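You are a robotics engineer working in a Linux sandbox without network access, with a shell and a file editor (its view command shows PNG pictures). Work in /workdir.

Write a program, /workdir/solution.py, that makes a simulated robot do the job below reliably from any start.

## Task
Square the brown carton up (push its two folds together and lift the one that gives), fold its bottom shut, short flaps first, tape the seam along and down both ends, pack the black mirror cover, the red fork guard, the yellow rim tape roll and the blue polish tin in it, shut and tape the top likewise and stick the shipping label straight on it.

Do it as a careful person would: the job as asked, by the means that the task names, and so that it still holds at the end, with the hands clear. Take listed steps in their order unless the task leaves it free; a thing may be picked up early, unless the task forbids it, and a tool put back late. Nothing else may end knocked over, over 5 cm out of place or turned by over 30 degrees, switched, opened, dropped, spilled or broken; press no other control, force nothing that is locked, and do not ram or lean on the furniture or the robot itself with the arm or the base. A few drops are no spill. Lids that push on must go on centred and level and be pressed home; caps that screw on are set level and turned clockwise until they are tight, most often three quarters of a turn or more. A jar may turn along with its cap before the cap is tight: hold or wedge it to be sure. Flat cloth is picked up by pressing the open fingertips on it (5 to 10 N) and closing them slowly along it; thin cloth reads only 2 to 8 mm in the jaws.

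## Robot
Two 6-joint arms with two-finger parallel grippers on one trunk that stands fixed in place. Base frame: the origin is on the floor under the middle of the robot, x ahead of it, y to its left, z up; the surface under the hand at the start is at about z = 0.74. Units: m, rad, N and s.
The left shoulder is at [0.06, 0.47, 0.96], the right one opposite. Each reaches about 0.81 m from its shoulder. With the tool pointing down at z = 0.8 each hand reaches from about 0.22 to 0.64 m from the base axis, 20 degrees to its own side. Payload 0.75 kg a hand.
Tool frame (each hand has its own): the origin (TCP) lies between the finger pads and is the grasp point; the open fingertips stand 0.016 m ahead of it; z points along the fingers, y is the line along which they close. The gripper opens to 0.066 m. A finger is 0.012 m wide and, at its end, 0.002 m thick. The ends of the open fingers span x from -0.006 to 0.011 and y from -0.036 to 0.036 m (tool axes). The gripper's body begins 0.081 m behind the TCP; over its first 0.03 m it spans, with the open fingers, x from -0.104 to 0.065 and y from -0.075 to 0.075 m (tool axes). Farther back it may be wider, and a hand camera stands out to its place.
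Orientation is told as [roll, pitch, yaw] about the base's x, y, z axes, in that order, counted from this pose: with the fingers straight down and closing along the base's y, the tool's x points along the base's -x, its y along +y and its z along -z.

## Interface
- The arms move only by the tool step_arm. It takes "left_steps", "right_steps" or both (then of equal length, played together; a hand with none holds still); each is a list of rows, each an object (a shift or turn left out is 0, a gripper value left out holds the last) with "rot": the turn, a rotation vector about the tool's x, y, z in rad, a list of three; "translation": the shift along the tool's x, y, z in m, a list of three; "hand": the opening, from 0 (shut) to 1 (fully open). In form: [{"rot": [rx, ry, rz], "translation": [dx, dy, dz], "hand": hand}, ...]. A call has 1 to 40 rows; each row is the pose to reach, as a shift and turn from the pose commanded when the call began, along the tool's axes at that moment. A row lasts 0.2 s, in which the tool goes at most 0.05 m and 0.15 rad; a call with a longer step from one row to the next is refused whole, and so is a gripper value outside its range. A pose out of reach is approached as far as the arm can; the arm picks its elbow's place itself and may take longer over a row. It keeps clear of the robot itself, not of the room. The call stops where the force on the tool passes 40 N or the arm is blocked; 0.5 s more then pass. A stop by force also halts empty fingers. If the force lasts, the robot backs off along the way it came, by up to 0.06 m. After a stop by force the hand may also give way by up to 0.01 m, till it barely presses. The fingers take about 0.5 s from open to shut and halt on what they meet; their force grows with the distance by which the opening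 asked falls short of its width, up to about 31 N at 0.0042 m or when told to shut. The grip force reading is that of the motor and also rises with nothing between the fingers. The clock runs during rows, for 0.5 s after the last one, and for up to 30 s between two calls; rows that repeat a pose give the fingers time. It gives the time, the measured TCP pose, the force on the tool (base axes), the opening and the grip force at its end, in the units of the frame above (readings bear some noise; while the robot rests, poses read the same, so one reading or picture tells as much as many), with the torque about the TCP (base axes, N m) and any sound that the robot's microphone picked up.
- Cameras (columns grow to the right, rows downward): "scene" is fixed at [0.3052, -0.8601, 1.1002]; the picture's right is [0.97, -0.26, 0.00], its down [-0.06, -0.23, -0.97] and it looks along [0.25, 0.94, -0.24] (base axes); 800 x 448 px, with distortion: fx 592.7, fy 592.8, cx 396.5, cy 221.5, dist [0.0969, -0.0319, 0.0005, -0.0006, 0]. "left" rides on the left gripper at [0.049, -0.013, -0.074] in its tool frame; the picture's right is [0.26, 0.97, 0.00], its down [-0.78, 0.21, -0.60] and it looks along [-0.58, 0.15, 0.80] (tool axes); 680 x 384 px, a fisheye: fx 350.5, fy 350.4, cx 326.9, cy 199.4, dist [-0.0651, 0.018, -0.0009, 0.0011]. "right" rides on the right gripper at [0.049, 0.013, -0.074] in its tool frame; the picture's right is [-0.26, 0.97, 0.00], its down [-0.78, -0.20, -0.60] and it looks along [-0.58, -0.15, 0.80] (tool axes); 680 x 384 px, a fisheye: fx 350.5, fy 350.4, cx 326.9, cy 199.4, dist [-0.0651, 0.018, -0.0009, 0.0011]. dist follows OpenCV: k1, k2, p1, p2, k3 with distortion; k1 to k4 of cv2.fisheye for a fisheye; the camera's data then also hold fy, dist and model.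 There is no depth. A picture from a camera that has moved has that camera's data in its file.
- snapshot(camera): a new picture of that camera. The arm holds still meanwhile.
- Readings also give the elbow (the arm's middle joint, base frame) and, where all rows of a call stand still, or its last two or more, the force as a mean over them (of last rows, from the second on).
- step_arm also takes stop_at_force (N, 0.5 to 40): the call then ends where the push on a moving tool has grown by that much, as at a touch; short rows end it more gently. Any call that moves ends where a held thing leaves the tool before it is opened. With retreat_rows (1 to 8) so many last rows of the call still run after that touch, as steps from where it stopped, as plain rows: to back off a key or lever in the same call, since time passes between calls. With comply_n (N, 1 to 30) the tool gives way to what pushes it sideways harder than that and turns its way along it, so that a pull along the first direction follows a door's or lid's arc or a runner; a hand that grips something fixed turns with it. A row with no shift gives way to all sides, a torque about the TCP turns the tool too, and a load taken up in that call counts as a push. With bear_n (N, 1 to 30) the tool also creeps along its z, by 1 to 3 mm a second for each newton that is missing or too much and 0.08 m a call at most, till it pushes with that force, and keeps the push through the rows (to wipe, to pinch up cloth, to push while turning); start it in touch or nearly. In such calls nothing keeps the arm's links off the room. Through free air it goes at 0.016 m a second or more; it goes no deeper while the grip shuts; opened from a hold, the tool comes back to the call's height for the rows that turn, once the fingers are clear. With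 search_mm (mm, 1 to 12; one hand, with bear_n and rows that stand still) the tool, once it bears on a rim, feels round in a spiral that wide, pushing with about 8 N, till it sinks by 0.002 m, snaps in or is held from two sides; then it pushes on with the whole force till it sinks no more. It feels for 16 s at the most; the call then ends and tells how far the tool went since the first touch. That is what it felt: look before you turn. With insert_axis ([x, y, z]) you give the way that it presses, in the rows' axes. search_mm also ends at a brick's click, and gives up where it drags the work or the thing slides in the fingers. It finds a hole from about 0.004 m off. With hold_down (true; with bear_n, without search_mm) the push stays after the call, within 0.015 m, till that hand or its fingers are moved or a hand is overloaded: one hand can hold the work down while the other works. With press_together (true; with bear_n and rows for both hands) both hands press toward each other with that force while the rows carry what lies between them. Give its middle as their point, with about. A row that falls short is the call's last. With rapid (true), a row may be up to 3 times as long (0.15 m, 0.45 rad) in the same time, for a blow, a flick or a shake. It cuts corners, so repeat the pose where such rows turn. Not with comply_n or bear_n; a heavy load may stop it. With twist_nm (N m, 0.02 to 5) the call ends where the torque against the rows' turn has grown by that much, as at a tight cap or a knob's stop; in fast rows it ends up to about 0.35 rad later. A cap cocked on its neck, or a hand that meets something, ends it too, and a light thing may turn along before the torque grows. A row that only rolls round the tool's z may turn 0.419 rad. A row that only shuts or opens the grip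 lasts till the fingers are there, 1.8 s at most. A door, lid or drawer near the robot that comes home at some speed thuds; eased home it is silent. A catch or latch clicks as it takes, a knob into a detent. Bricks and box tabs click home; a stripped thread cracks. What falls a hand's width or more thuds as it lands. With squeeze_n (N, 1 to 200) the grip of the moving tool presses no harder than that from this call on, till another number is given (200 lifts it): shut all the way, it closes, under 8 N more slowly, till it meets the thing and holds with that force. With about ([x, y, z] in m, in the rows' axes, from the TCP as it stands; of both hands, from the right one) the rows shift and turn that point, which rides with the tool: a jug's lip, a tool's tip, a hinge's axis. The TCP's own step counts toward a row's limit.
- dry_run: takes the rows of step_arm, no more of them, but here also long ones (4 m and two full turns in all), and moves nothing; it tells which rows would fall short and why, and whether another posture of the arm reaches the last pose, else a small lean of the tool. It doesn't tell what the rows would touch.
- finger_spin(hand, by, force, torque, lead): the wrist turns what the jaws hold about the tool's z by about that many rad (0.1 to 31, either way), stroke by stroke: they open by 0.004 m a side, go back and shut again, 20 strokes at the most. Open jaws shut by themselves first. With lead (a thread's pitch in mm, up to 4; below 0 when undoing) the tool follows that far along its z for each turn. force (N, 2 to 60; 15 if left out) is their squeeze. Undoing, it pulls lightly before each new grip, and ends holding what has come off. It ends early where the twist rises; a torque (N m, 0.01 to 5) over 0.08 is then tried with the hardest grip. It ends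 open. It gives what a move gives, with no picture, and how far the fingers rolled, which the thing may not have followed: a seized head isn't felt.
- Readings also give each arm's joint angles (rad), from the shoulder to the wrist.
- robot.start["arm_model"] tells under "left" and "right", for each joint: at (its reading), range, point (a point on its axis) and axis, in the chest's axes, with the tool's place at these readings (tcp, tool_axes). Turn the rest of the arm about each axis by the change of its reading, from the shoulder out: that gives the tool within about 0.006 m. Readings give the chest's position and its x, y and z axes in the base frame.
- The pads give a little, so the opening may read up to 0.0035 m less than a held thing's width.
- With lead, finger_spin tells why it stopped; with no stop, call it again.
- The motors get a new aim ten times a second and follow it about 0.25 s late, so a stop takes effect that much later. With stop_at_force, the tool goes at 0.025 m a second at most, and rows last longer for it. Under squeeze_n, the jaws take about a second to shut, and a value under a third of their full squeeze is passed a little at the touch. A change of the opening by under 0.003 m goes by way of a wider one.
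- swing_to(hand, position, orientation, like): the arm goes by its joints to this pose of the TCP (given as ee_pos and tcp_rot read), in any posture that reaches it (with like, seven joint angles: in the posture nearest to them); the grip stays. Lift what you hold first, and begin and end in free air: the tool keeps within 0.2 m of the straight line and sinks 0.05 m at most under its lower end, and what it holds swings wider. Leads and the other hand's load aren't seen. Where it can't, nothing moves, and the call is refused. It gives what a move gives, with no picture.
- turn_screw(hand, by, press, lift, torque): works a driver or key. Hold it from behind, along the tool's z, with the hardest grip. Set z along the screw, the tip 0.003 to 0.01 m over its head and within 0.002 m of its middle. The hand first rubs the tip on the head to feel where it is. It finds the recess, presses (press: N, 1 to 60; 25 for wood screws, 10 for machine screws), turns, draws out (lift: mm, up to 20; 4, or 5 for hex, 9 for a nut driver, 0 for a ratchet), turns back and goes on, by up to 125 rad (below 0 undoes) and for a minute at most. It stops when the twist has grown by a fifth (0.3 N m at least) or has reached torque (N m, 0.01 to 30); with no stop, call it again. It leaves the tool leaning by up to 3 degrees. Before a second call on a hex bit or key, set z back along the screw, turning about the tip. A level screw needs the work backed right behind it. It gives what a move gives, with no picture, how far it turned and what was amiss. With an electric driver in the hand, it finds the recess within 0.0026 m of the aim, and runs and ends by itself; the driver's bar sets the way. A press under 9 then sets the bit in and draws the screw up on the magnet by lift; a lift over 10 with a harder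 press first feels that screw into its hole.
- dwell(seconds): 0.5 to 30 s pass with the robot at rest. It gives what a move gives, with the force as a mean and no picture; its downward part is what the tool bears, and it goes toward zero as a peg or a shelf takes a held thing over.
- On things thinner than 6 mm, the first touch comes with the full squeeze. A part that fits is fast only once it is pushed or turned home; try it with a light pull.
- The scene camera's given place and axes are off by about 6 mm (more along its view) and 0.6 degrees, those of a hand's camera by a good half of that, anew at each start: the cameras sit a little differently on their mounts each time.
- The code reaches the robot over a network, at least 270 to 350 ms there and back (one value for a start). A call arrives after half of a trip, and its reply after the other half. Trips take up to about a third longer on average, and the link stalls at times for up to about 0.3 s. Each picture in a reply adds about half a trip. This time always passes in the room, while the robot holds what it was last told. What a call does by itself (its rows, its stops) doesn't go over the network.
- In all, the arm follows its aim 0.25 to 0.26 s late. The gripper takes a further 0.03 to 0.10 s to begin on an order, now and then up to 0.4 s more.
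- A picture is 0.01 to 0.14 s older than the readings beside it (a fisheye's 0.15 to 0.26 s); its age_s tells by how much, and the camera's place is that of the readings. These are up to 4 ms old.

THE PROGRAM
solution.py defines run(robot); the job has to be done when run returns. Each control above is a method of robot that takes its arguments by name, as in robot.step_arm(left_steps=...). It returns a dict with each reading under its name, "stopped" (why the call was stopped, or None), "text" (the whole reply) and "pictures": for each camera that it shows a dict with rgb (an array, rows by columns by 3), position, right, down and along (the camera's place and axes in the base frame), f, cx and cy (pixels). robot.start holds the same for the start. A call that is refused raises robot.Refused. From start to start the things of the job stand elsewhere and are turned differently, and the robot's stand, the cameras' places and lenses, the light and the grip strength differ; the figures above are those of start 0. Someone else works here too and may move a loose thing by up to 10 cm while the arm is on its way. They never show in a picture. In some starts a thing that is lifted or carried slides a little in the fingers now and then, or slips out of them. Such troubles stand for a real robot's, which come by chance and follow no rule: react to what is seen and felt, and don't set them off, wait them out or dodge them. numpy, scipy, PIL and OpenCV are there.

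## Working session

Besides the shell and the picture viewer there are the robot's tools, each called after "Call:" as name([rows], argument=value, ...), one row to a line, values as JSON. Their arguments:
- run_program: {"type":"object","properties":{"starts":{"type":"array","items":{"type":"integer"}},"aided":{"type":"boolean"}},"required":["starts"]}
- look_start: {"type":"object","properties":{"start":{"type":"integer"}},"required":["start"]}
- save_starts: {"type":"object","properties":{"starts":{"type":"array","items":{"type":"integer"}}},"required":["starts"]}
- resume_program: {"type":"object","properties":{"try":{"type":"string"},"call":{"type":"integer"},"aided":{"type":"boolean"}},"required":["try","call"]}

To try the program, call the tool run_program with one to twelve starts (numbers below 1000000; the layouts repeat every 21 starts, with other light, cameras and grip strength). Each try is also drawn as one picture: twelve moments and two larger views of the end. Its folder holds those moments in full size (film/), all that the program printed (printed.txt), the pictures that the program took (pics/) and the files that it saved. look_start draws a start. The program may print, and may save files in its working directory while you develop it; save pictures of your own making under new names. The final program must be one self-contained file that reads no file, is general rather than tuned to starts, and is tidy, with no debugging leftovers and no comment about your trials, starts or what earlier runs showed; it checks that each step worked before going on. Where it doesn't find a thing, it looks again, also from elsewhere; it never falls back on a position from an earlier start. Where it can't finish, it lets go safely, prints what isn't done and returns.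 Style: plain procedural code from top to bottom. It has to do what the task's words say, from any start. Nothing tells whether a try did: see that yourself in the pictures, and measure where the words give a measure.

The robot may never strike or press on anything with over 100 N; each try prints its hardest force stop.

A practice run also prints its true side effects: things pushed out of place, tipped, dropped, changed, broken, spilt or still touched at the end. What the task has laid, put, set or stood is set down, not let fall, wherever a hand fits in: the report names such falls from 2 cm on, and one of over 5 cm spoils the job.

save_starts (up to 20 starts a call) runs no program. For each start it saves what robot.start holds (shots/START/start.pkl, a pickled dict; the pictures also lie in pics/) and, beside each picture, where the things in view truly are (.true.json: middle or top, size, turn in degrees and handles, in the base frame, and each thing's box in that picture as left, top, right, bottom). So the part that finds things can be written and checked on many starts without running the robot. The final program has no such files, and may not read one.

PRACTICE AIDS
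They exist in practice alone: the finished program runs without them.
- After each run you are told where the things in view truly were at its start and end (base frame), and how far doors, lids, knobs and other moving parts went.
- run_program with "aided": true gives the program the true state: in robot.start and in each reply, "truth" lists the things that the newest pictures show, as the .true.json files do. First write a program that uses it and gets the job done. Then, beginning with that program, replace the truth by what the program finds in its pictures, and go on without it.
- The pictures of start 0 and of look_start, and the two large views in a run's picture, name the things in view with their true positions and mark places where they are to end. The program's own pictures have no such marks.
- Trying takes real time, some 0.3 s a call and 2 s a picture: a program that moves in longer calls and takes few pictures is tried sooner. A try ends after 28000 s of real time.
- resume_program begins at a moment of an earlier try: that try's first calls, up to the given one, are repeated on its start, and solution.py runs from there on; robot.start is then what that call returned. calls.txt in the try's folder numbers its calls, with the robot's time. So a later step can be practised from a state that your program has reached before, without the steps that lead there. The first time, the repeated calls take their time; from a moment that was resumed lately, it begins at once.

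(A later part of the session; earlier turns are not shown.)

```bash
cd /workdir && wc -l src/*.py && cat src/a_base.py src/g_run.py
```

```text
  388 src/a_base.py
  290 src/b_vision.py
  342 src/c_find.py
  305 src/d_steps.py
  230 src/e_tape.py
  179 src/f_pack.py
   52 src/g_run.py
   86 src/z_dev.py
 1872 total
from itertools import combinations, product
from types import SimpleNamespace

import cv2
import numpy as np
from scipy.optimize import least_squares
from scipy.spatial.transform import Rotation

X, Y, Z = np.eye(3)
SIDE = {"left": 1, "right": -1}
TABLE, NEAR_EDGE = 0.74, 0.31            # the table's height, and how far out its near edge may lie
STAND_FRONT, STAND_TOP = 0.177, 0.833    # the plate that carries the arms and overhangs the table
LONG, SHORT = 0.105, 0.075               # half the carton's inner length and width
CARD, FLAP = 0.0035, 0.075               # the card's thickness and a flap's length
UPRIGHT, UPTURNED = 0.8425, 0.9165       # height of the carton's upper rim, on its bottom and on its open top flaps
GUN_ROLL, GUN_ROLLER, GUN_HANDLE = np.array([[0.0345, 0.0095, 0], [0.1415, -0.049, 0], [-0.089, -0.018, 0]])    # x to its nose, z along its hub
GUN_WEIGHT = 3.7
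DRAWN = 0.035                            # how far behind its place the gun's nose leaves the table and meets it again
CANT = 4                                 # degrees by which the gun leans against its seat in the hand while it pulls down an end
INSET = 0.018                            # how far from the middle of its folds the hands take the flat carton
HIDDEN = -4.0                            # brightness below which a pixel stands for something that is not in view
CELL = 0.005
MAP_X, MAP_Y = np.arange(0.05, 0.85, CELL), np.arange(-0.55, 0.7, CELL)
DOWN = np.diag([-1.0, 1.0, -1.0])        # tool axes with the fingers straight down
ROLLED = np.diag([-1.0, -1.0, 1.0])      # half a turn about the fingers
OPENING = 0.066
TIP, CAMERA_EDGE, BACK_EDGE = np.array([[0.0042, 0, 0.016], [0.0094, 0, 0.016], [-0.001, 0, 0.016]])    # the fingers' ends
HAND_BLOCKS = np.array([[[-0.012, -0.05, -0.04], [0.014, 0.05, 0.016]], [[-0.035, -0.075, -0.111], [0.035, 0.075, -0.04]],
                        [[0.035, -0.03, -0.1], [0.065, 0.03, -0.066]], [[-0.113, -0.025, -0.14], [-0.06, 0.025, -0.094]],
                        [[-0.035, -0.035, -0.23], [0.035, 0.035, -0.111]]])       # fingers, rail, camera, bracket, wrist
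JOINT_RANGE = np.array([[-3.0, 3.0], [-1.78, 1.19], [0.33, 3.07], [-3.0, 3.0], [-1.8, 2.16], [-3.0, 3.0]])
FRICTION = np.radians([0.25, 0.48, 0.47, 0.12, 0.11, 0.28])     # how far each joint trails its command
STIFFNESS = np.array([66.0, 220.0, 195.0, 45.0, 80.0, 8.0])     # N m per rad
SAG = np.array([0.0, 6.8, 6.0, 2.0, 2.0, 0.0])                  # N at the tool that each joint's servo does not carry

state = SimpleNamespace()


class Trouble(Exception):
    """A step that did not work and cannot be mended."""


# ---------------------------------------------------------------- geometry

def vec(*a):
    return np.array(a, float)


def unit(v):
    return np.asarray(v, float) / np.linalg.norm(v)


def turn(axis, degrees):
    return Rotation.from_rotvec(unit(axis) * np.radians(degrees)).as_matrix()


def rotvec(R):
    return Rotation.from_matrix(R).as_rotvec()


def from_rotvec(v):
    return Rotation.from_rotvec(v).as_matrix()


def heading(v):
    return np.degrees(np.arctan2(v[1], v[0]))


def level(degrees):
    return leaning(X, Y, degrees)


def leaning(a, b, degrees):
    """The direction a, leant toward b."""
    return a * np.cos(np.radians(degrees)) + b * np.sin(np.radians(degrees))


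def wrap(degrees, period=360):
    return (degrees + period / 2) % period - period / 2


def tool_axes(along, x):
    """Tool axes with the fingers along `along` and the camera's side toward `x`."""
    z = unit(along)
    y = unit(np.cross(z, x))
    return np.column_stack([np.cross(y, z), y, z])


def inward(out, slope, down=-Z):
    """Tool axes for a hand that comes from the side `out`, sloping down, with its camera underneath."""
    return tool_axes(leaning(-out, down, slope), leaning(down, out, slope))


def between(a, b, t):
    return a[0] + (b[0] - a[0]) * t, a[1] @ from_rotvec(rotvec(a[1].T @ b[1]) * t)


def placed(point, R, target):
    """The tool pose with axes R that has `point` (tool frame) at `target`."""
    return target - R @ point, R


def shifted(pose, by):
    return pose[0] + by, pose[1]


# ---------------------------------------------------------------- kinematics

def spin_z(a):
    return np.array([[np.cos(a), -np.sin(a), 0], [np.sin(a), np.cos(a), 0], [0, 0, 1]])


def spin_y(a):
    return np.array([[np.cos(a), 0, np.sin(a)], [0, 1, 0], [-np.sin(a), 0, np.cos(a)]])


def forward(hand, q):
    s = SIDE[hand]
    R = spin_z(-s * q[0]) @ spin_y(q[1])
    p = vec(0.06, 0.47 * s, 0.96) + R @ vec(0.0595, 0, 0.3)
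    R = R @ spin_y(q[2])
    p = p + 0.3 * R[:, 2]
    R = R @ spin_z(-s * q[3]) @ spin_y(q[4]) @ spin_z(-s * q[5])
    return p + 0.1997 * R[:, 2], R


def flipped(q):
    """The same pose with the wrist bent the other way."""
    return q * vec(1, 1, 1, 1, -1, 1) + vec(0, 0, 0, np.pi, 0, np.pi)


def inverse(hand, pose, near=None):
    """Joint angles for a pose (the arm stretched where it is too far), wrist posture nearest to `near`."""
    p, R = pose
    s = SIDE[hand]
    w = p - 0.1997 * R[:, 2] - vec(0.06, 0.47 * s, 0.96)
    waist, out = np.arctan2(w[1], w[0]), np.hypot(w[0], w[1])
    upper, crank = np.hypot(0.0595, 0.3), np.arctan2(0.0595, 0.3)
    bend = np.arccos(np.clip((w @ w - upper ** 2 - 0.09) / (0.6 * upper), -1, 1))
    shoulder = np.arctan2(out, w[2]) - np.arctan2(0.3 * np.sin(bend), upper + 0.3 * np.cos(bend)) - crank
    M = (spin_z(waist) @ spin_y(shoulder + bend + crank)).T @ R
    q = vec(-s * waist, shoulder, bend + crank, -s * np.arctan2(M[1, 2], M[0, 2]),
            np.arccos(np.clip(M[2, 2], -1, 1)), -s * np.arctan2(M[2, 1], -M[2, 0]))
    if near is None:
        return q
    options = [near + wrap(o - near, 2 * np.pi) for o in (q, flipped(q))]
    return min(options, key=lambda o: np.abs(o - near).sum())


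def strain(hand, q, push):
    """How far the command must lead each joint to carry the arm and to exert this force and torque."""
    p, R = forward(hand, q)
    moved = [forward(hand, q + 1e-5 * e) for e in np.eye(6)]
    levers = np.array([[*(a - p), *(B @ R.T)[[2, 0, 1], [1, 2, 0]]] for a, B in moved]) / 1e-5
    return (levers @ push + levers[:, 2] * SAG) / STIFFNESS


def firmest(hand, pose):
    """The largest multiple of a pose's force that the soft arm exerts before the robot takes it for blocked."""
    q = inverse(hand, pose[:2])
    return 0.045 / np.linalg.norm(forward(hand, q + strain(hand, q, wrench(pose[2])) - strain(hand, q, wrench()))[0] - pose[0])


def wrench(push=()):
    """A force, or a force and a torque, as six numbers."""
    return np.r_[push, np.zeros(6)][:6]


def joint_room(q):
    """How far the joints are from their ends; below 0 the pose is out of reach."""
    return min((q - JOINT_RANGE[:, 0]).min(), (JOINT_RANGE[:, 1] - q).min())


# ---------------------------------------------------------------- motion

def read_joints(hand):
    reply = state.reply
    pose = np.array(reply[hand + "_ee_pos"]), Rotation.from_euler("xyz", reply[hand + "_tcp_rot"]).as_matrix() @ DOWN
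    return inverse(hand, pose, np.delete(np.array(reply[hand + "_joint angles"]), 2))


def where(hand):
    """The true pose of a hand."""
    return forward(hand, read_joints(hand) + state.arm[hand].offset)


def aim(hand):
    """The true pose that a hand was last sent to."""
    return forward(hand, state.arm[hand].target)


def width(hand):
    return state.reply[hand + "_width"]


def holds(hand):
    """Whether the fingers, told to shut, have something thick between them."""
    return width(hand) > 0.012 and not state.arm[hand].lost


def lag(hand):
    """How far a hand is from where it was sent."""
    return np.linalg.norm(where(hand)[0] - aim(hand)[0])


def begin(robot):
    state.robot, state.reply, state.white, state.box = robot, robot.start, {}, None
    state.arm = {hand: SimpleNamespace(offset=np.zeros(6), mount=np.zeros(6), lost=False) for hand in SIDE}
    for hand in SIDE:
        take_stock(hand)


def take_stock(hand):
    """Take the place where the arm has come to rest as its aim and its command."""
    arm = state.arm[hand]
    arm.command = forward(hand, read_joints(hand))
    arm.target = read_joints(hand) + arm.offset
    arm.strain, arm.way, arm.push = np.zeros((3, 6))


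def lead(hand, pose, push, near=None):
    """The command that brings the soft joints to a true pose, pushing with a force there."""
    arm = state.arm[hand]
    q = inverse(hand, pose, near)
    bend = strain(hand, q, push)
    arm.way = np.clip(arm.way + (q + bend - arm.target - arm.strain) / np.radians(0.12), -1, 1)
    arm.target, arm.strain, arm.push = q, bend, push
    return q + bend - arm.offset + FRICTION * arm.way


def joint_path(hand, poses, near):
    """Joint angles along a list of poses, begun in the posture nearest to `near`."""
    path = [inverse(hand, poses[0][:2], near)]
    for a, b in zip(poses, poses[1:]):
        parts = 1 + int(np.linalg.norm(rotvec(a[1].T @ b[1])) / 0.2 + np.linalg.norm(b[0] - a[0]) / 0.06)
        for t in np.linspace(0, 1, parts + 1)[1:]:
            path.append(inverse(hand, between(a, b, t), path[-1]))
    return path


def room(hand, poses):
    """The least room that the joints have along a list of poses, and the posture to begin it in."""
    q = inverse(hand, poses[0][:2])
    paths = [joint_path(hand, poses, near) for near in (q, wrap(flipped(q), 2 * np.pi))]
    return max(((min(0.3, *map(joint_room, path)), path[0]) for path in paths), key=lambda found: found[0])


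def joint_way(hand, pose):
    """Poses that lead a hand to a pose by its joints, the wrist staying bent the same way."""
    now, q = state.arm[hand].target, inverse(hand, pose)
    q = q if now[4] > 0 else wrap(flipped(q), 2 * np.pi)
    return [forward(hand, on_way) for on_way in np.linspace(now, q, 2 + int(np.abs(q - now).max() / 0.2))[1:]]


def heed(reply):
    """Keep a reply, and note which hand has lost what it held."""
    state.reply = reply
    for hand, arm in state.arm.items():
        arm.lost = arm.lost or f"{hand} hand): the held thing left" in reply["text"]


def swing(hand, *poses):
    """Go by the joints through free air to the first pose, in a posture that suits the others. Tells whether the hand got there."""
    q = lead(hand, poses[0][:2], wrench(*poses[0][2:]), room(hand, poses)[1])
    state.arm[hand].command = p, R = forward(hand, q)
    try:
        heed(state.robot.swing_to(hand=hand, position=p.tolist(), like=np.insert(q, 2, 0.0).tolist(),
                                  orientation=Rotation.from_matrix(R @ DOWN).as_euler("xyz").tolist()))
        if not state.reply["stopped"]:
            return True
    except state.robot.Refused:
        pass
    take_stock(hand)
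    return False


def play(commands, grip, options):
    """Send commanded poses as rows. Returns False where the robot stopped short of them."""
    for hand in grip:
        state.arm[hand].lost = False
    for first in range(0, len(next(iter(commands.values()))), 40):
        steps = {}
        for hand, poses in commands.items():
            p0, R0 = state.arm[hand].command
            opening = {"hand": grip[hand]} if hand in grip else {}
            steps[hand + "_steps"] = [dict(rot=rotvec(R0.T @ R).tolist(), translation=(R0.T @ (p - p0)).tolist(), **opening)
                                      for p, R in poses[first:first + 40]]
            state.arm[hand].command = poses[first:first + 40][-1]
        heed(state.robot.step_arm(**steps, **options))
        if state.reply["stopped"] or "out of reach" in state.reply["text"]:
            for hand in commands:
                take_stock(hand)
            return False
    return True


def go(ways, grip=None, pace=0.03, rest=0, **options):
    """Lead the hands side by side through lists of true poses, at `pace` metres a row.

    A pose may have a third member, the force with which the tool is to push there."""
    ways = {hand: [(*aim(hand), state.arm[hand].push)] + [(*pose[:2], wrench(*pose[2:])) for pose in way] for hand, way in ways.items()}
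    commands = {hand: [] for hand in ways}
    for k in range(1, len(next(iter(ways.values())))):
        legs = {hand: way[k - 1:k + 1] for hand, way in ways.items()}
        rows = max(max((np.linalg.norm(b[0] - a[0]) + 0.002 * np.linalg.norm((b[2] - a[2])[:3])) / pace,
                       np.linalg.norm(rotvec(a[1].T @ b[1])) / min(0.11, 6 * pace)) for a, b in legs.values())
        for t in np.linspace(0, 1, max(1, int(np.ceil(rows - 1e-6))) + 1)[1:]:
            steps = {hand: (commands[hand][-1] if commands[hand] else state.arm[hand].command,
                            forward(hand, lead(hand, between(a, b, t), a[2] + (b[2] - a[2]) * t, state.arm[hand].target)))
                     for hand, (a, b) in legs.items()}
            parts = 1 + int(max(max(np.linalg.norm(b[0] - a[0]) / 0.048, np.linalg.norm(rotvec(a[1].T @ b[1])) / 0.145)
                                for a, b in steps.values()))
            for hand, (a, b) in steps.items():
                commands[hand] += [between(a, b, (i + 1) / parts) for i in range(parts)]
    return play({hand: poses + poses[-1:] * rest for hand, poses in commands.items()}, grip or {}, options)


def move(hand, *poses, grip=None, **options):
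    return go({hand: list(poses)}, None if grip is None else {hand: grip}, **options)


def set_grip(hand, opening, **options):
    return play({hand: [state.arm[hand].command]}, {hand: opening}, options)


def both(pose, *stages, **options):
    """Lead both hands through pose(side, *stage) for each stage."""
    return go({hand: [pose(s, *stage) for stage in stages] for hand, s in SIDE.items()}, **options)


def hand_points(pose):
    return pose[0] + np.array([corner for low, high in HAND_BLOCKS for corner in product(*zip(low, high))]) @ pose[1].T


def arm_points(hand, q):
    """Points on a hand and along its forearm."""
    p, R = forward(hand, q)
    wrist, forearm = p - 0.1997 * R[:, 2], spin_z(-SIDE[hand] * q[0]) @ spin_y(q[1] + q[2]) @ Z
    return np.vstack([hand_points((p, R)), np.linspace(p, wrist, 6), np.linspace(wrist, wrist - 0.3 * forearm, 8)])


def headroom(pose):
    """How far a hand is above the things on the table, the robot's stand, the leaflet and the carton."""
    x, y, z = hand_points(pose).T
    top = np.maximum(np.where(x < 0.2, 0.85, 0.82), np.minimum(TABLE + 1.8 * (x - 0.6), 1.02) * (y > -0.13))
    if state.box:
        top = np.maximum(top, state.box.top * (np.hypot(x - state.box.at[0], y - state.box.at[1]) < 0.18))
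    return (z - top).min()


def way_out(hand, pose, share):
    """Poses that lead from a pose up into free air and a share of the way to the hand's own side."""
    above = shifted(pose, Z * max(0.0, 0.015 - headroom(pose[:2])))
    return [above, shifted(above, share * (vec(0.3, 0.42 * SIDE[hand], 1.1) - above[0]))]


def plan_travel(hand, poses):
    """Ways to leave the hand's place and to enter the first pose, with a swing between them, best first."""
    other = arm_points(*[(name, arm.target) for name, arm in state.arm.items() if name != hand][0])
    plans = []
    for out, back in ((0, 0), (0.2, 0.2), (0.5, 0), (0, 0.5), (0.5, 0.5), (1, 0.5), (0.5, 1), (1, 1)):
        leave, enter = way_out(hand, aim(hand), out), way_out(hand, poses[0], back)[::-1]
        path = joint_path(hand, [aim(hand)] + leave, state.arm[hand].target)
        spare, q = room(hand, enter + list(poses))
        swung = np.linspace(path[-1], q, 14)
        above = min(headroom(forward(hand, on_way)) for on_way in swung)
        apart = min(np.linalg.norm(arm_points(hand, on_way)[:, None] - other, axis=2).min() for on_way in swung)
        plans.append((min(above, 0) + min(apart - 0.085, 0) + min(spare, 0.03) / 4 + min(0.03, *map(joint_room, path)) / 4, leave, enter))
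    return [plan[1:] for plan in sorted(plans, key=lambda plan: -round(plan[0], 3))]


def travel(hand, *poses):
    """Bring a hand through free air to the first pose, in a posture that suits the others too."""
    for leave, enter in plan_travel(hand, poses):
        if np.linalg.norm(leave[1][0] - aim(hand)[0]) > 0.002:
            move(hand, *leave, pace=0.04)
        if swing(hand, *enter, *poses):
            return np.linalg.norm(enter[0][0] - poses[0][0]) < 0.002 or move(hand, enter[1], poses[0], pace=0.04)
    raise Trouble(f"the {hand} arm finds no way")


def travel_both(pose, *stages):
    for hand, s in SIDE.items():
        travel(hand, *[pose(s, *stage) for stage in stages])


def park(hand):
    travel(hand, (vec(0.3, 0.42 * SIDE[hand], 1.04), DOWN))


# ---------------------------------------------------------------- the job

def choose_places(place):
    """Where to open the carton, where to stand it up, and where to fold, tape and pack it, clear of the other things."""
    free = free_table(place)
    with_hands = np.array([vec(x, y, 0) for x, y in ((0.179, 0.125), (0.2, 0), (0.179, -0.125), (-0.179, -0.125), (-0.22, -0.04), (-0.22, 0.07), (-0.179, 0.125))])
    bent = np.array([a * LONG * X + b * SHORT * level(130) for a, b in ((1, 1), (1, -1), (-1, -1), (-1, 1))]) @ turn(Z, -slant(130)).T
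    square = np.array([vec(a * LONG, b * SHORT, 0) for a, b in ((1, 1), (1, -1), (-1, -1), (-1, 1))])
    flat = roomiest(free, list(product((0.37, 0.355, 0.34, 0.385, 0.4), (0.04, 0.02, 0, 0.06, 0.08), (90, 82, 98))), with_hands, 0.02)
    stand = roomiest(free, list(product((0.36, 0.35, 0.37), (0.02, 0, -0.02, 0.04, 0.06), (90, 80, 100))), bent, 0.025)
    site = roomiest(free, list(product((0.362, 0.355, 0.37), (-0.02, -0.03, -0.01, 0), (158, 155))), square, 0.05)
    return np.array(flat), np.array(stand), np.array(site)


def let_go():
    """Lay the gun down if it is still held, and take the hands clear."""
    if state.gun_out and holds("right") and width("right") < 0.03:
        return_gun()
    for hand in SIDE:
        set_grip(hand, 1, squeeze_n=200)
    for hand in sorted(SIDE, key=lambda hand: -where(hand)[0][2]):
        try:
            park(hand)
        except Trouble as trouble:
            print(f"A hand is not parked: {trouble}.")


def run(robot):
    begin(robot)
    state.gun_home, state.gun_out = None, False
    left_to_do = ["squaring up", "folding the bottom", "taping the bottom", "packing", "folding the top", "taping the top", "labelling"]
    try:
        place = calibrate()
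        flat, stand, site = choose_places(place)
        box = square_up(place, flat, stand)
        left_to_do.pop(0)
        box = fold_flaps(splay(turn_to(box, site), site), site)
        left_to_do.pop(0)
        box = tape_seam(box)
        left_to_do.pop(0)
        box = pack(splay(turn_to(turn_over(box, site), site), site))
        left_to_do.pop(0)
        box = fold_flaps(box, site)
        left_to_do.pop(0)
        box = tape_seam(box)
        left_to_do.pop(0)
        stick_label(box)
    except (Trouble, robot.Refused) as trouble:
        print(f"Stopped: {trouble}. Not done: {', '.join(left_to_do)}.")
    let_go()
```

```bash
cd /workdir && cat src/e_tape.py
```

```text
# ---------------------------------------------------------------- taping

def gun_grasp(gun, slope, lift=0.0, load=0.0, along=-0.036):
    """The right hand on the handle of the gun as it lies on the table, but turned by gun.twist."""
    point = gun.at + turn(Z, gun.angle) @ vec(along + min(0, gun.twist) / 2000, GUN_HANDLE[1], lift - 0.006)
    return point, turn(Z, gun.angle + gun.twist) @ inward(-X, slope) @ ROLLED, load * Z


def nearness(gun):
    """How much nearer to the robot's stand a gun lies than a leaning hand has room for."""
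    return np.clip(0.37 - gun.at[0], 0, 0.04)


def twisted(gun, *stages):
    """The gun with the least twist that keeps the wrist off its ends through these stages of gun_grasp."""
    options = [SimpleNamespace(**{**vars(gun), "twist": twist}) for twist in (0, -4, -8, -12, 4, 8, 12)]
    return max(options, key=lambda option: min(0.035, *map(joint_room, joint_path("right", [gun_grasp(option, *stage) for stage in stages], None))))


def unwinding(pose):
    """Poses that roll the right hand from `pose` to the side where it tapes, the way round that its last joint allows."""
    q = inverse("right", pose[:2])
    return [(*forward("right", np.r_[q[:5], angle]), pose[2]) for angle in np.linspace(q[5], -2.4, 2 + int(abs(q[5] + 2.4)))]


def gun_frame(box, along, height, lean, side=0.0, cant=0.0):
    """The gun's roller and axes over the seam: so far from the far end and above the flaps, its handle leaning ahead."""
    nose = -leaning(Z, box.d, lean)
    roller = box.at + (along - LONG - CARD) * box.d + (height + CARD / 2) * Z + side * box.n
    return roller, np.column_stack([nose, np.cross(-box.n, nose), -box.n]) @ turn(Y, cant)


def gun_pose(held, frame, push=0 * Z):
    """The hand's pose that puts the gun into a frame with its roller pushing; `held` is the hand's pose in the gun's frame."""
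    roller, axes = frame
    tcp, weight = roller + axes @ (held[0] - GUN_ROLLER), GUN_WEIGHT * Z
    return tcp, axes @ held[1], np.r_[push + weight, np.cross(roller - tcp, push) + np.cross(axes @ (0.03 * X - held[0]), weight)]


def settled_grip():
    """The hand's pose in the gun's frame, once the gun has swung in the fingers till its handle rests on the hand."""
    return vec(-0.0515, -0.0175, -0.0205), inward(-X, 42.5) @ ROLLED


def tip_over(gun):
    """Lay a gun that stands on its roll onto its plate, by a push high on the hub's side."""
    hub_side = level(gun.angle + 90)
    above, beside, over = (placed(TIP, tool_axes(-Z, hub_side), vec(*gun.at[:2], TABLE + z) + v * hub_side) for v, z in ((0.05, 0.16), (0.05, 0.08), (-0.04, 0.085)))
    travel("right", above, beside, over)
    set_grip("right", 0)
    move("right", beside, over, pace=0.008, rest=2)


def turn_gun_over(gun):
    """Lift an upturned gun by its handle's end till it hangs, turn it round and lay it on its plate at its home."""
    home, gun = state.gun_home or gun, twisted(gun, (88, 0.1), (88, 0), (88, 0.3))
    ahead_of = level(home.angle)
    nose = home.at + turn(Z, home.angle) @ vec(0.13, GUN_HANDLE[1], -0.006)
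    laying = [(nose + 0.24 * leaning(-ahead_of, Z, angle) + lift * Z, inward(-ahead_of, slope))
              for angle, lift, slope in ((70, 0.1, 60), (70, 0, 60), (50, 0, 70), (25, 0, 80), (0, 0, 88))]
    above, grasp, *lifting = [gun_grasp(gun, 88, *stage) for stage in ((0.1, 0, -0.11), (0, 0, -0.11), (0.15, 2, -0.07), (0.32, GUN_WEIGHT, 0))]
    travel("right", above, grasp, *lifting)
    move("right", above, grip=1, rest=1)
    if still_there(see("right"), gun.handle) and move("right", grasp, pace=0.012):
        set_grip("right", 0, squeeze_n=12)
        if holds("right") and move("right", *lifting, pace=0.015, rest=2) and move("right", *joint_way("right", laying[0]), pace=0.02):
            move("right", *laying[1:], pace=0.01, rest=1)
    set_grip("right", 1, squeeze_n=200)
    move("right", shifted(aim("right"), 0.1 * Z))


def take_gun(box):
    """Find the gun and lift it. Where it lies is its home, unless this hand has lost it there."""
    for _ in range(7):
        gun = seek("right", "tape gun", spot_gun, [(0.38, -0.27), (0.3, -0.36), (0.48, -0.36), (0.3, -0.14), (0.5, -0.14), (0.38, 0.1)], 0.33)
        if not gun.handle or gun.upturned:
            (turn_gun_over if gun.handle else tip_over)(gun)
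            continue
        if not state.gun_out and not (state.gun_home and np.linalg.norm(gun.at - state.gun_home.at) < 0.03):
            state.gun_home = gun
        near = nearness(gun)
        grasp, out = (80 + 200 * near, 0), near - 0.036
        gun = twisted(gun, (80, 0.09), grasp, (80, 0.2, 0, out - DRAWN))
        raising = unwinding(gun_grasp(gun, 80, 0.2, GUN_WEIGHT, out - DRAWN))
        later = [gun_pose(settled_grip(), gun_frame(box, *stage)) for stage in ((-0.04, 0.09, 0, -0.08), (0, -0.05, 0), (0.24, -0.01, 58))]
        travel("right", gun_grasp(gun, 80, 0.09), gun_grasp(gun, *grasp), *raising, *later)
        move("right", gun_grasp(gun, 80, 0.07), grip=1, rest=1)
        if not still_there(see("right"), gun.handle):
            continue
        move("right", gun_grasp(gun, *grasp), pace=0.012)
        state.gun_out = True
        set_grip("right", 0, squeeze_n=12)
        lifting = [gun_grasp(gun, *stage) for stage in ((grasp[0], 0.004, 0, out), (80, 0.04, 2, out), (80, 0.11, 3, out - DRAWN),
                                                        (80, 0.15, GUN_WEIGHT, out - DRAWN))]
        if holds("right") and move("right", *lifting, pace=0.012, rest=2):
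            set_grip("right", 0, squeeze_n=200)
            if holds("right") and move("right", *raising):
                return
        if holds("right"):
            return_gun()
        set_grip("right", 1, squeeze_n=200)
    raise Trouble("the tape gun could not be picked up")


def return_gun():
    """Lay the gun down at its home, nose first and from behind."""
    slope = 80 + 200 * nearness(state.gun_home)
    high, touching, low, down = (78, 0.22, GUN_WEIGHT, -0.045 - DRAWN), (78, 0.125, GUN_WEIGHT, -0.045 - DRAWN), (80, 0.05, 2, -0.06), (slope, 0, 0, -0.047)
    gun = twisted(state.gun_home, high, touching, down)
    went = move("right", *unwinding(gun_grasp(gun, *high))[::-1], gun_grasp(gun, *touching))
    if holds("right"):
        set_grip("right", 0, squeeze_n=14)
        went = move("right", gun_grasp(gun, *low), gun_grasp(gun, *down), pace=0.01, rest=1) and went
    state.gun_out = not went
    set_grip("right", 1, squeeze_n=200)
    back = shifted(aim("right"), -0.06 * aim("right")[1][:, 2])
    move("right", back, gun_grasp(gun, 78, 0.17, 0, -0.04))


def sight_gun(held):
    """The hand's pose in the gun's frame as the left camera sees it, or None; it should be about `held`."""
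    tcp, R = where("right")

    def moved(x):
        axes = R @ held[1].T
        return tcp + axes @ (GUN_ROLLER - held[0] + vec(x[0], 0, x[1])), axes @ turn(Y, x[2])

    def shape(x):
        roller, axes = moved(x)
        roll, nose = drum(GUN_ROLL, 0.053, 0.024), drum(GUN_ROLLER, 0.0125, 0.024)
        return [roller + (solid - GUN_ROLLER) @ axes.T for solid in (roll, np.vstack([nose, drum(GUN_ROLL - 0.04 * Y, 0.012, 0.024)]))]

    view = see("left")
    for shift in (0, 0.025, -0.025):
        x = fit_shape([view], shape, [0, shift, np.degrees(-shift / 0.19)], [0.04, 0.05, 12], is_tape)
        if x is not None:
            roller, axes = moved(x)
            return GUN_ROLLER + axes.T @ (tcp - roller), axes.T @ R
    return None


def straddle_pose(box, lift, push=0.0, along=0.06, yaw=0.0):
    """The open left hand on both long flaps, astride the seam near the near end."""
    return *placed(CAMERA_EDGE, inward(level(box.angle + yaw), 50), box.at + along * box.d + (lift + CARD / 2) * Z), -push * Z


def steady_pose(box, lift, push=0.0, side=0.055):
    """The open left hand on the left flap, clear of the gun's way."""
    return *placed(CAMERA_EDGE, inward(box.n, 35), box.at + side * box.n + (lift + CARD / 2) * Z), -push * Z


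def lay_tape(box):
    """Roll one strip up the far end, along the seam and down the near end, and cut it, while the left hand holds the carton."""
    def roll(*stages, pace=0.01):
        poses = [gun_pose(held, gun_frame(box, *stage), push) for push, *stage in stages]
        return move("right", *poses, pace=pace, rest=2) and holds("right")

    held, free, d, end = settled_grip(), 0 * Z, box.d, 2 * (LONG + CARD)
    aside = [shifted(straddle_pose(box, 0.04, 0, 0.06, -45), 0.09 * box.n), steady_pose(box, 0.03, 0, 0.07)]
    travel("left", straddle_pose(box, 0.11), straddle_pose(box, 0), *aside, steady_pose(box, 0))
    if not holds("right"):
        return
    move("left", straddle_pose(box, 0.06), grip=1)
    over = (-0.035, 0.035, 6)
    laid = (move("left", straddle_pose(box, 0, 3), straddle_pose(box, 0, 16), pace=0.012)
            and roll((free, -0.04, 0.09, 0, -0.08), (free, *over), pace=0.03))
    for _ in range(2):
        seen = laid and sight_gun(held)
        held, laid = seen or held, bool(seen)
        laid = laid and roll((free, *over))
    laid = (laid and roll((free, -0.03, -0.046, 0), pace=0.02)
            and roll((5 * d, 0.005, -0.042, 0), (5 * d, 0.005, 0, 2), (free, 0.008, 0.004, 4), (free, 0.008, 0.022, 6), (free, 0.018, 0.02, 6))
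            and roll((d - 5 * Z, 0.02, 0.013, 6), (-5 * Z, 0.08, 0.013, 8)))
    move("left", straddle_pose(box, 0), straddle_pose(box, 0.03, 0, 0.08), pace=0.01)
    if laid:
        laid = (move("left", *aside) and move("left", steady_pose(box, 0), steady_pose(box, 0, 18), pace=0.012)
                and roll((-5 * Z, 0.15, 0.013, 40), (-5 * Z, end - 0.03, 0.013, 58, 0.003), (-5 * Z, end - 0.003, 0.013, 58, 0.003))
                and roll((-Z, end + 0.028, 0.014, 58, 0.005), (free, end + 0.028, -0.008, 58, 0.009, CANT))
                and roll((-4.5 * d, end + 0.008, -0.008, 58, 0.009, CANT), (-4.5 * d, end + 0.008, -0.041, 58, 0.009, CANT))
                and roll((-4.5 * d, end + 0.008, -0.041, 36, 0.009, CANT))
                and roll((free, end + 0.035, -0.041, 36, 0.009, CANT), (free, end + 0.035, 0.05, 36)))
        move("left", steady_pose(box, 0), steady_pose(box, 0.1, 0, 0.12))
    else:
        move("left", straddle_pose(box, 0.11))
    if not laid:
        move("right", (*shifted(aim("right"), 0.09 * Z), GUN_WEIGHT * Z * holds("right")), pace=0.015)
    move("right", (*shifted(aim("right"), -0.2 * box.n + 0.04 * Z), GUN_WEIGHT * Z * holds("right")))


def shows_tape(view, middles, across):
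    """Whether a strip through these points is more orange than the card beside it, nearly all the way."""
    pixels = np.array([project(view, middles + v * across) for v in (-0.05, -0.012, -0.006, 0.006, 0.012, 0.05)])
    tone = sample(view.tone, pixels, -9.0)
    orange = np.where(tone[..., 2] > HIDDEN, tone[..., 0] - tone[..., 1], np.inf)
    strip, card = np.median(orange[1:-1], 0), np.minimum(orange[0], orange[-1])
    seen = np.isfinite(strip + card)
    return seen.mean() > 0.5 and (strip > card + 0.15)[seen].mean() > 0.85


def is_taped(box):
    """Look whether tape runs along the seam and down both ends."""
    if box.flaps[2:].min() < 70:
        return False
    for hand, s, azimuth in (("left", 1, -65), ("right", -1, 135)):
        end = box.at + s * box.d * (LONG + CARD)
        view, = look_at(end - s * 0.02 * box.d, {hand: azimuth}, 52, 0.24)
        if not (shows_tape(view, np.linspace(end - 0.008 * Z, end - 0.03 * Z, 12), box.n)
                and shows_tape(view, np.linspace(end - s * 0.008 * box.d, box.at, 30) + CARD / 2 * Z, box.n)):
            return False
    return True


def tape_seam(box):
    """Tape the folded flaps shut and put the gun back."""
    for _ in range(4):
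        take_gun(box)
        lay_tape(box)
        if holds("right"):
            return_gun()
        box = refind(box, [90, 90, 80, 80])
        if is_taped(box):
            break
    else:
        raise Trouble("the tape does not lie along the seam and down both ends")
    if state.gun_out:
        take_gun(box)
        return_gun()
    return box
```

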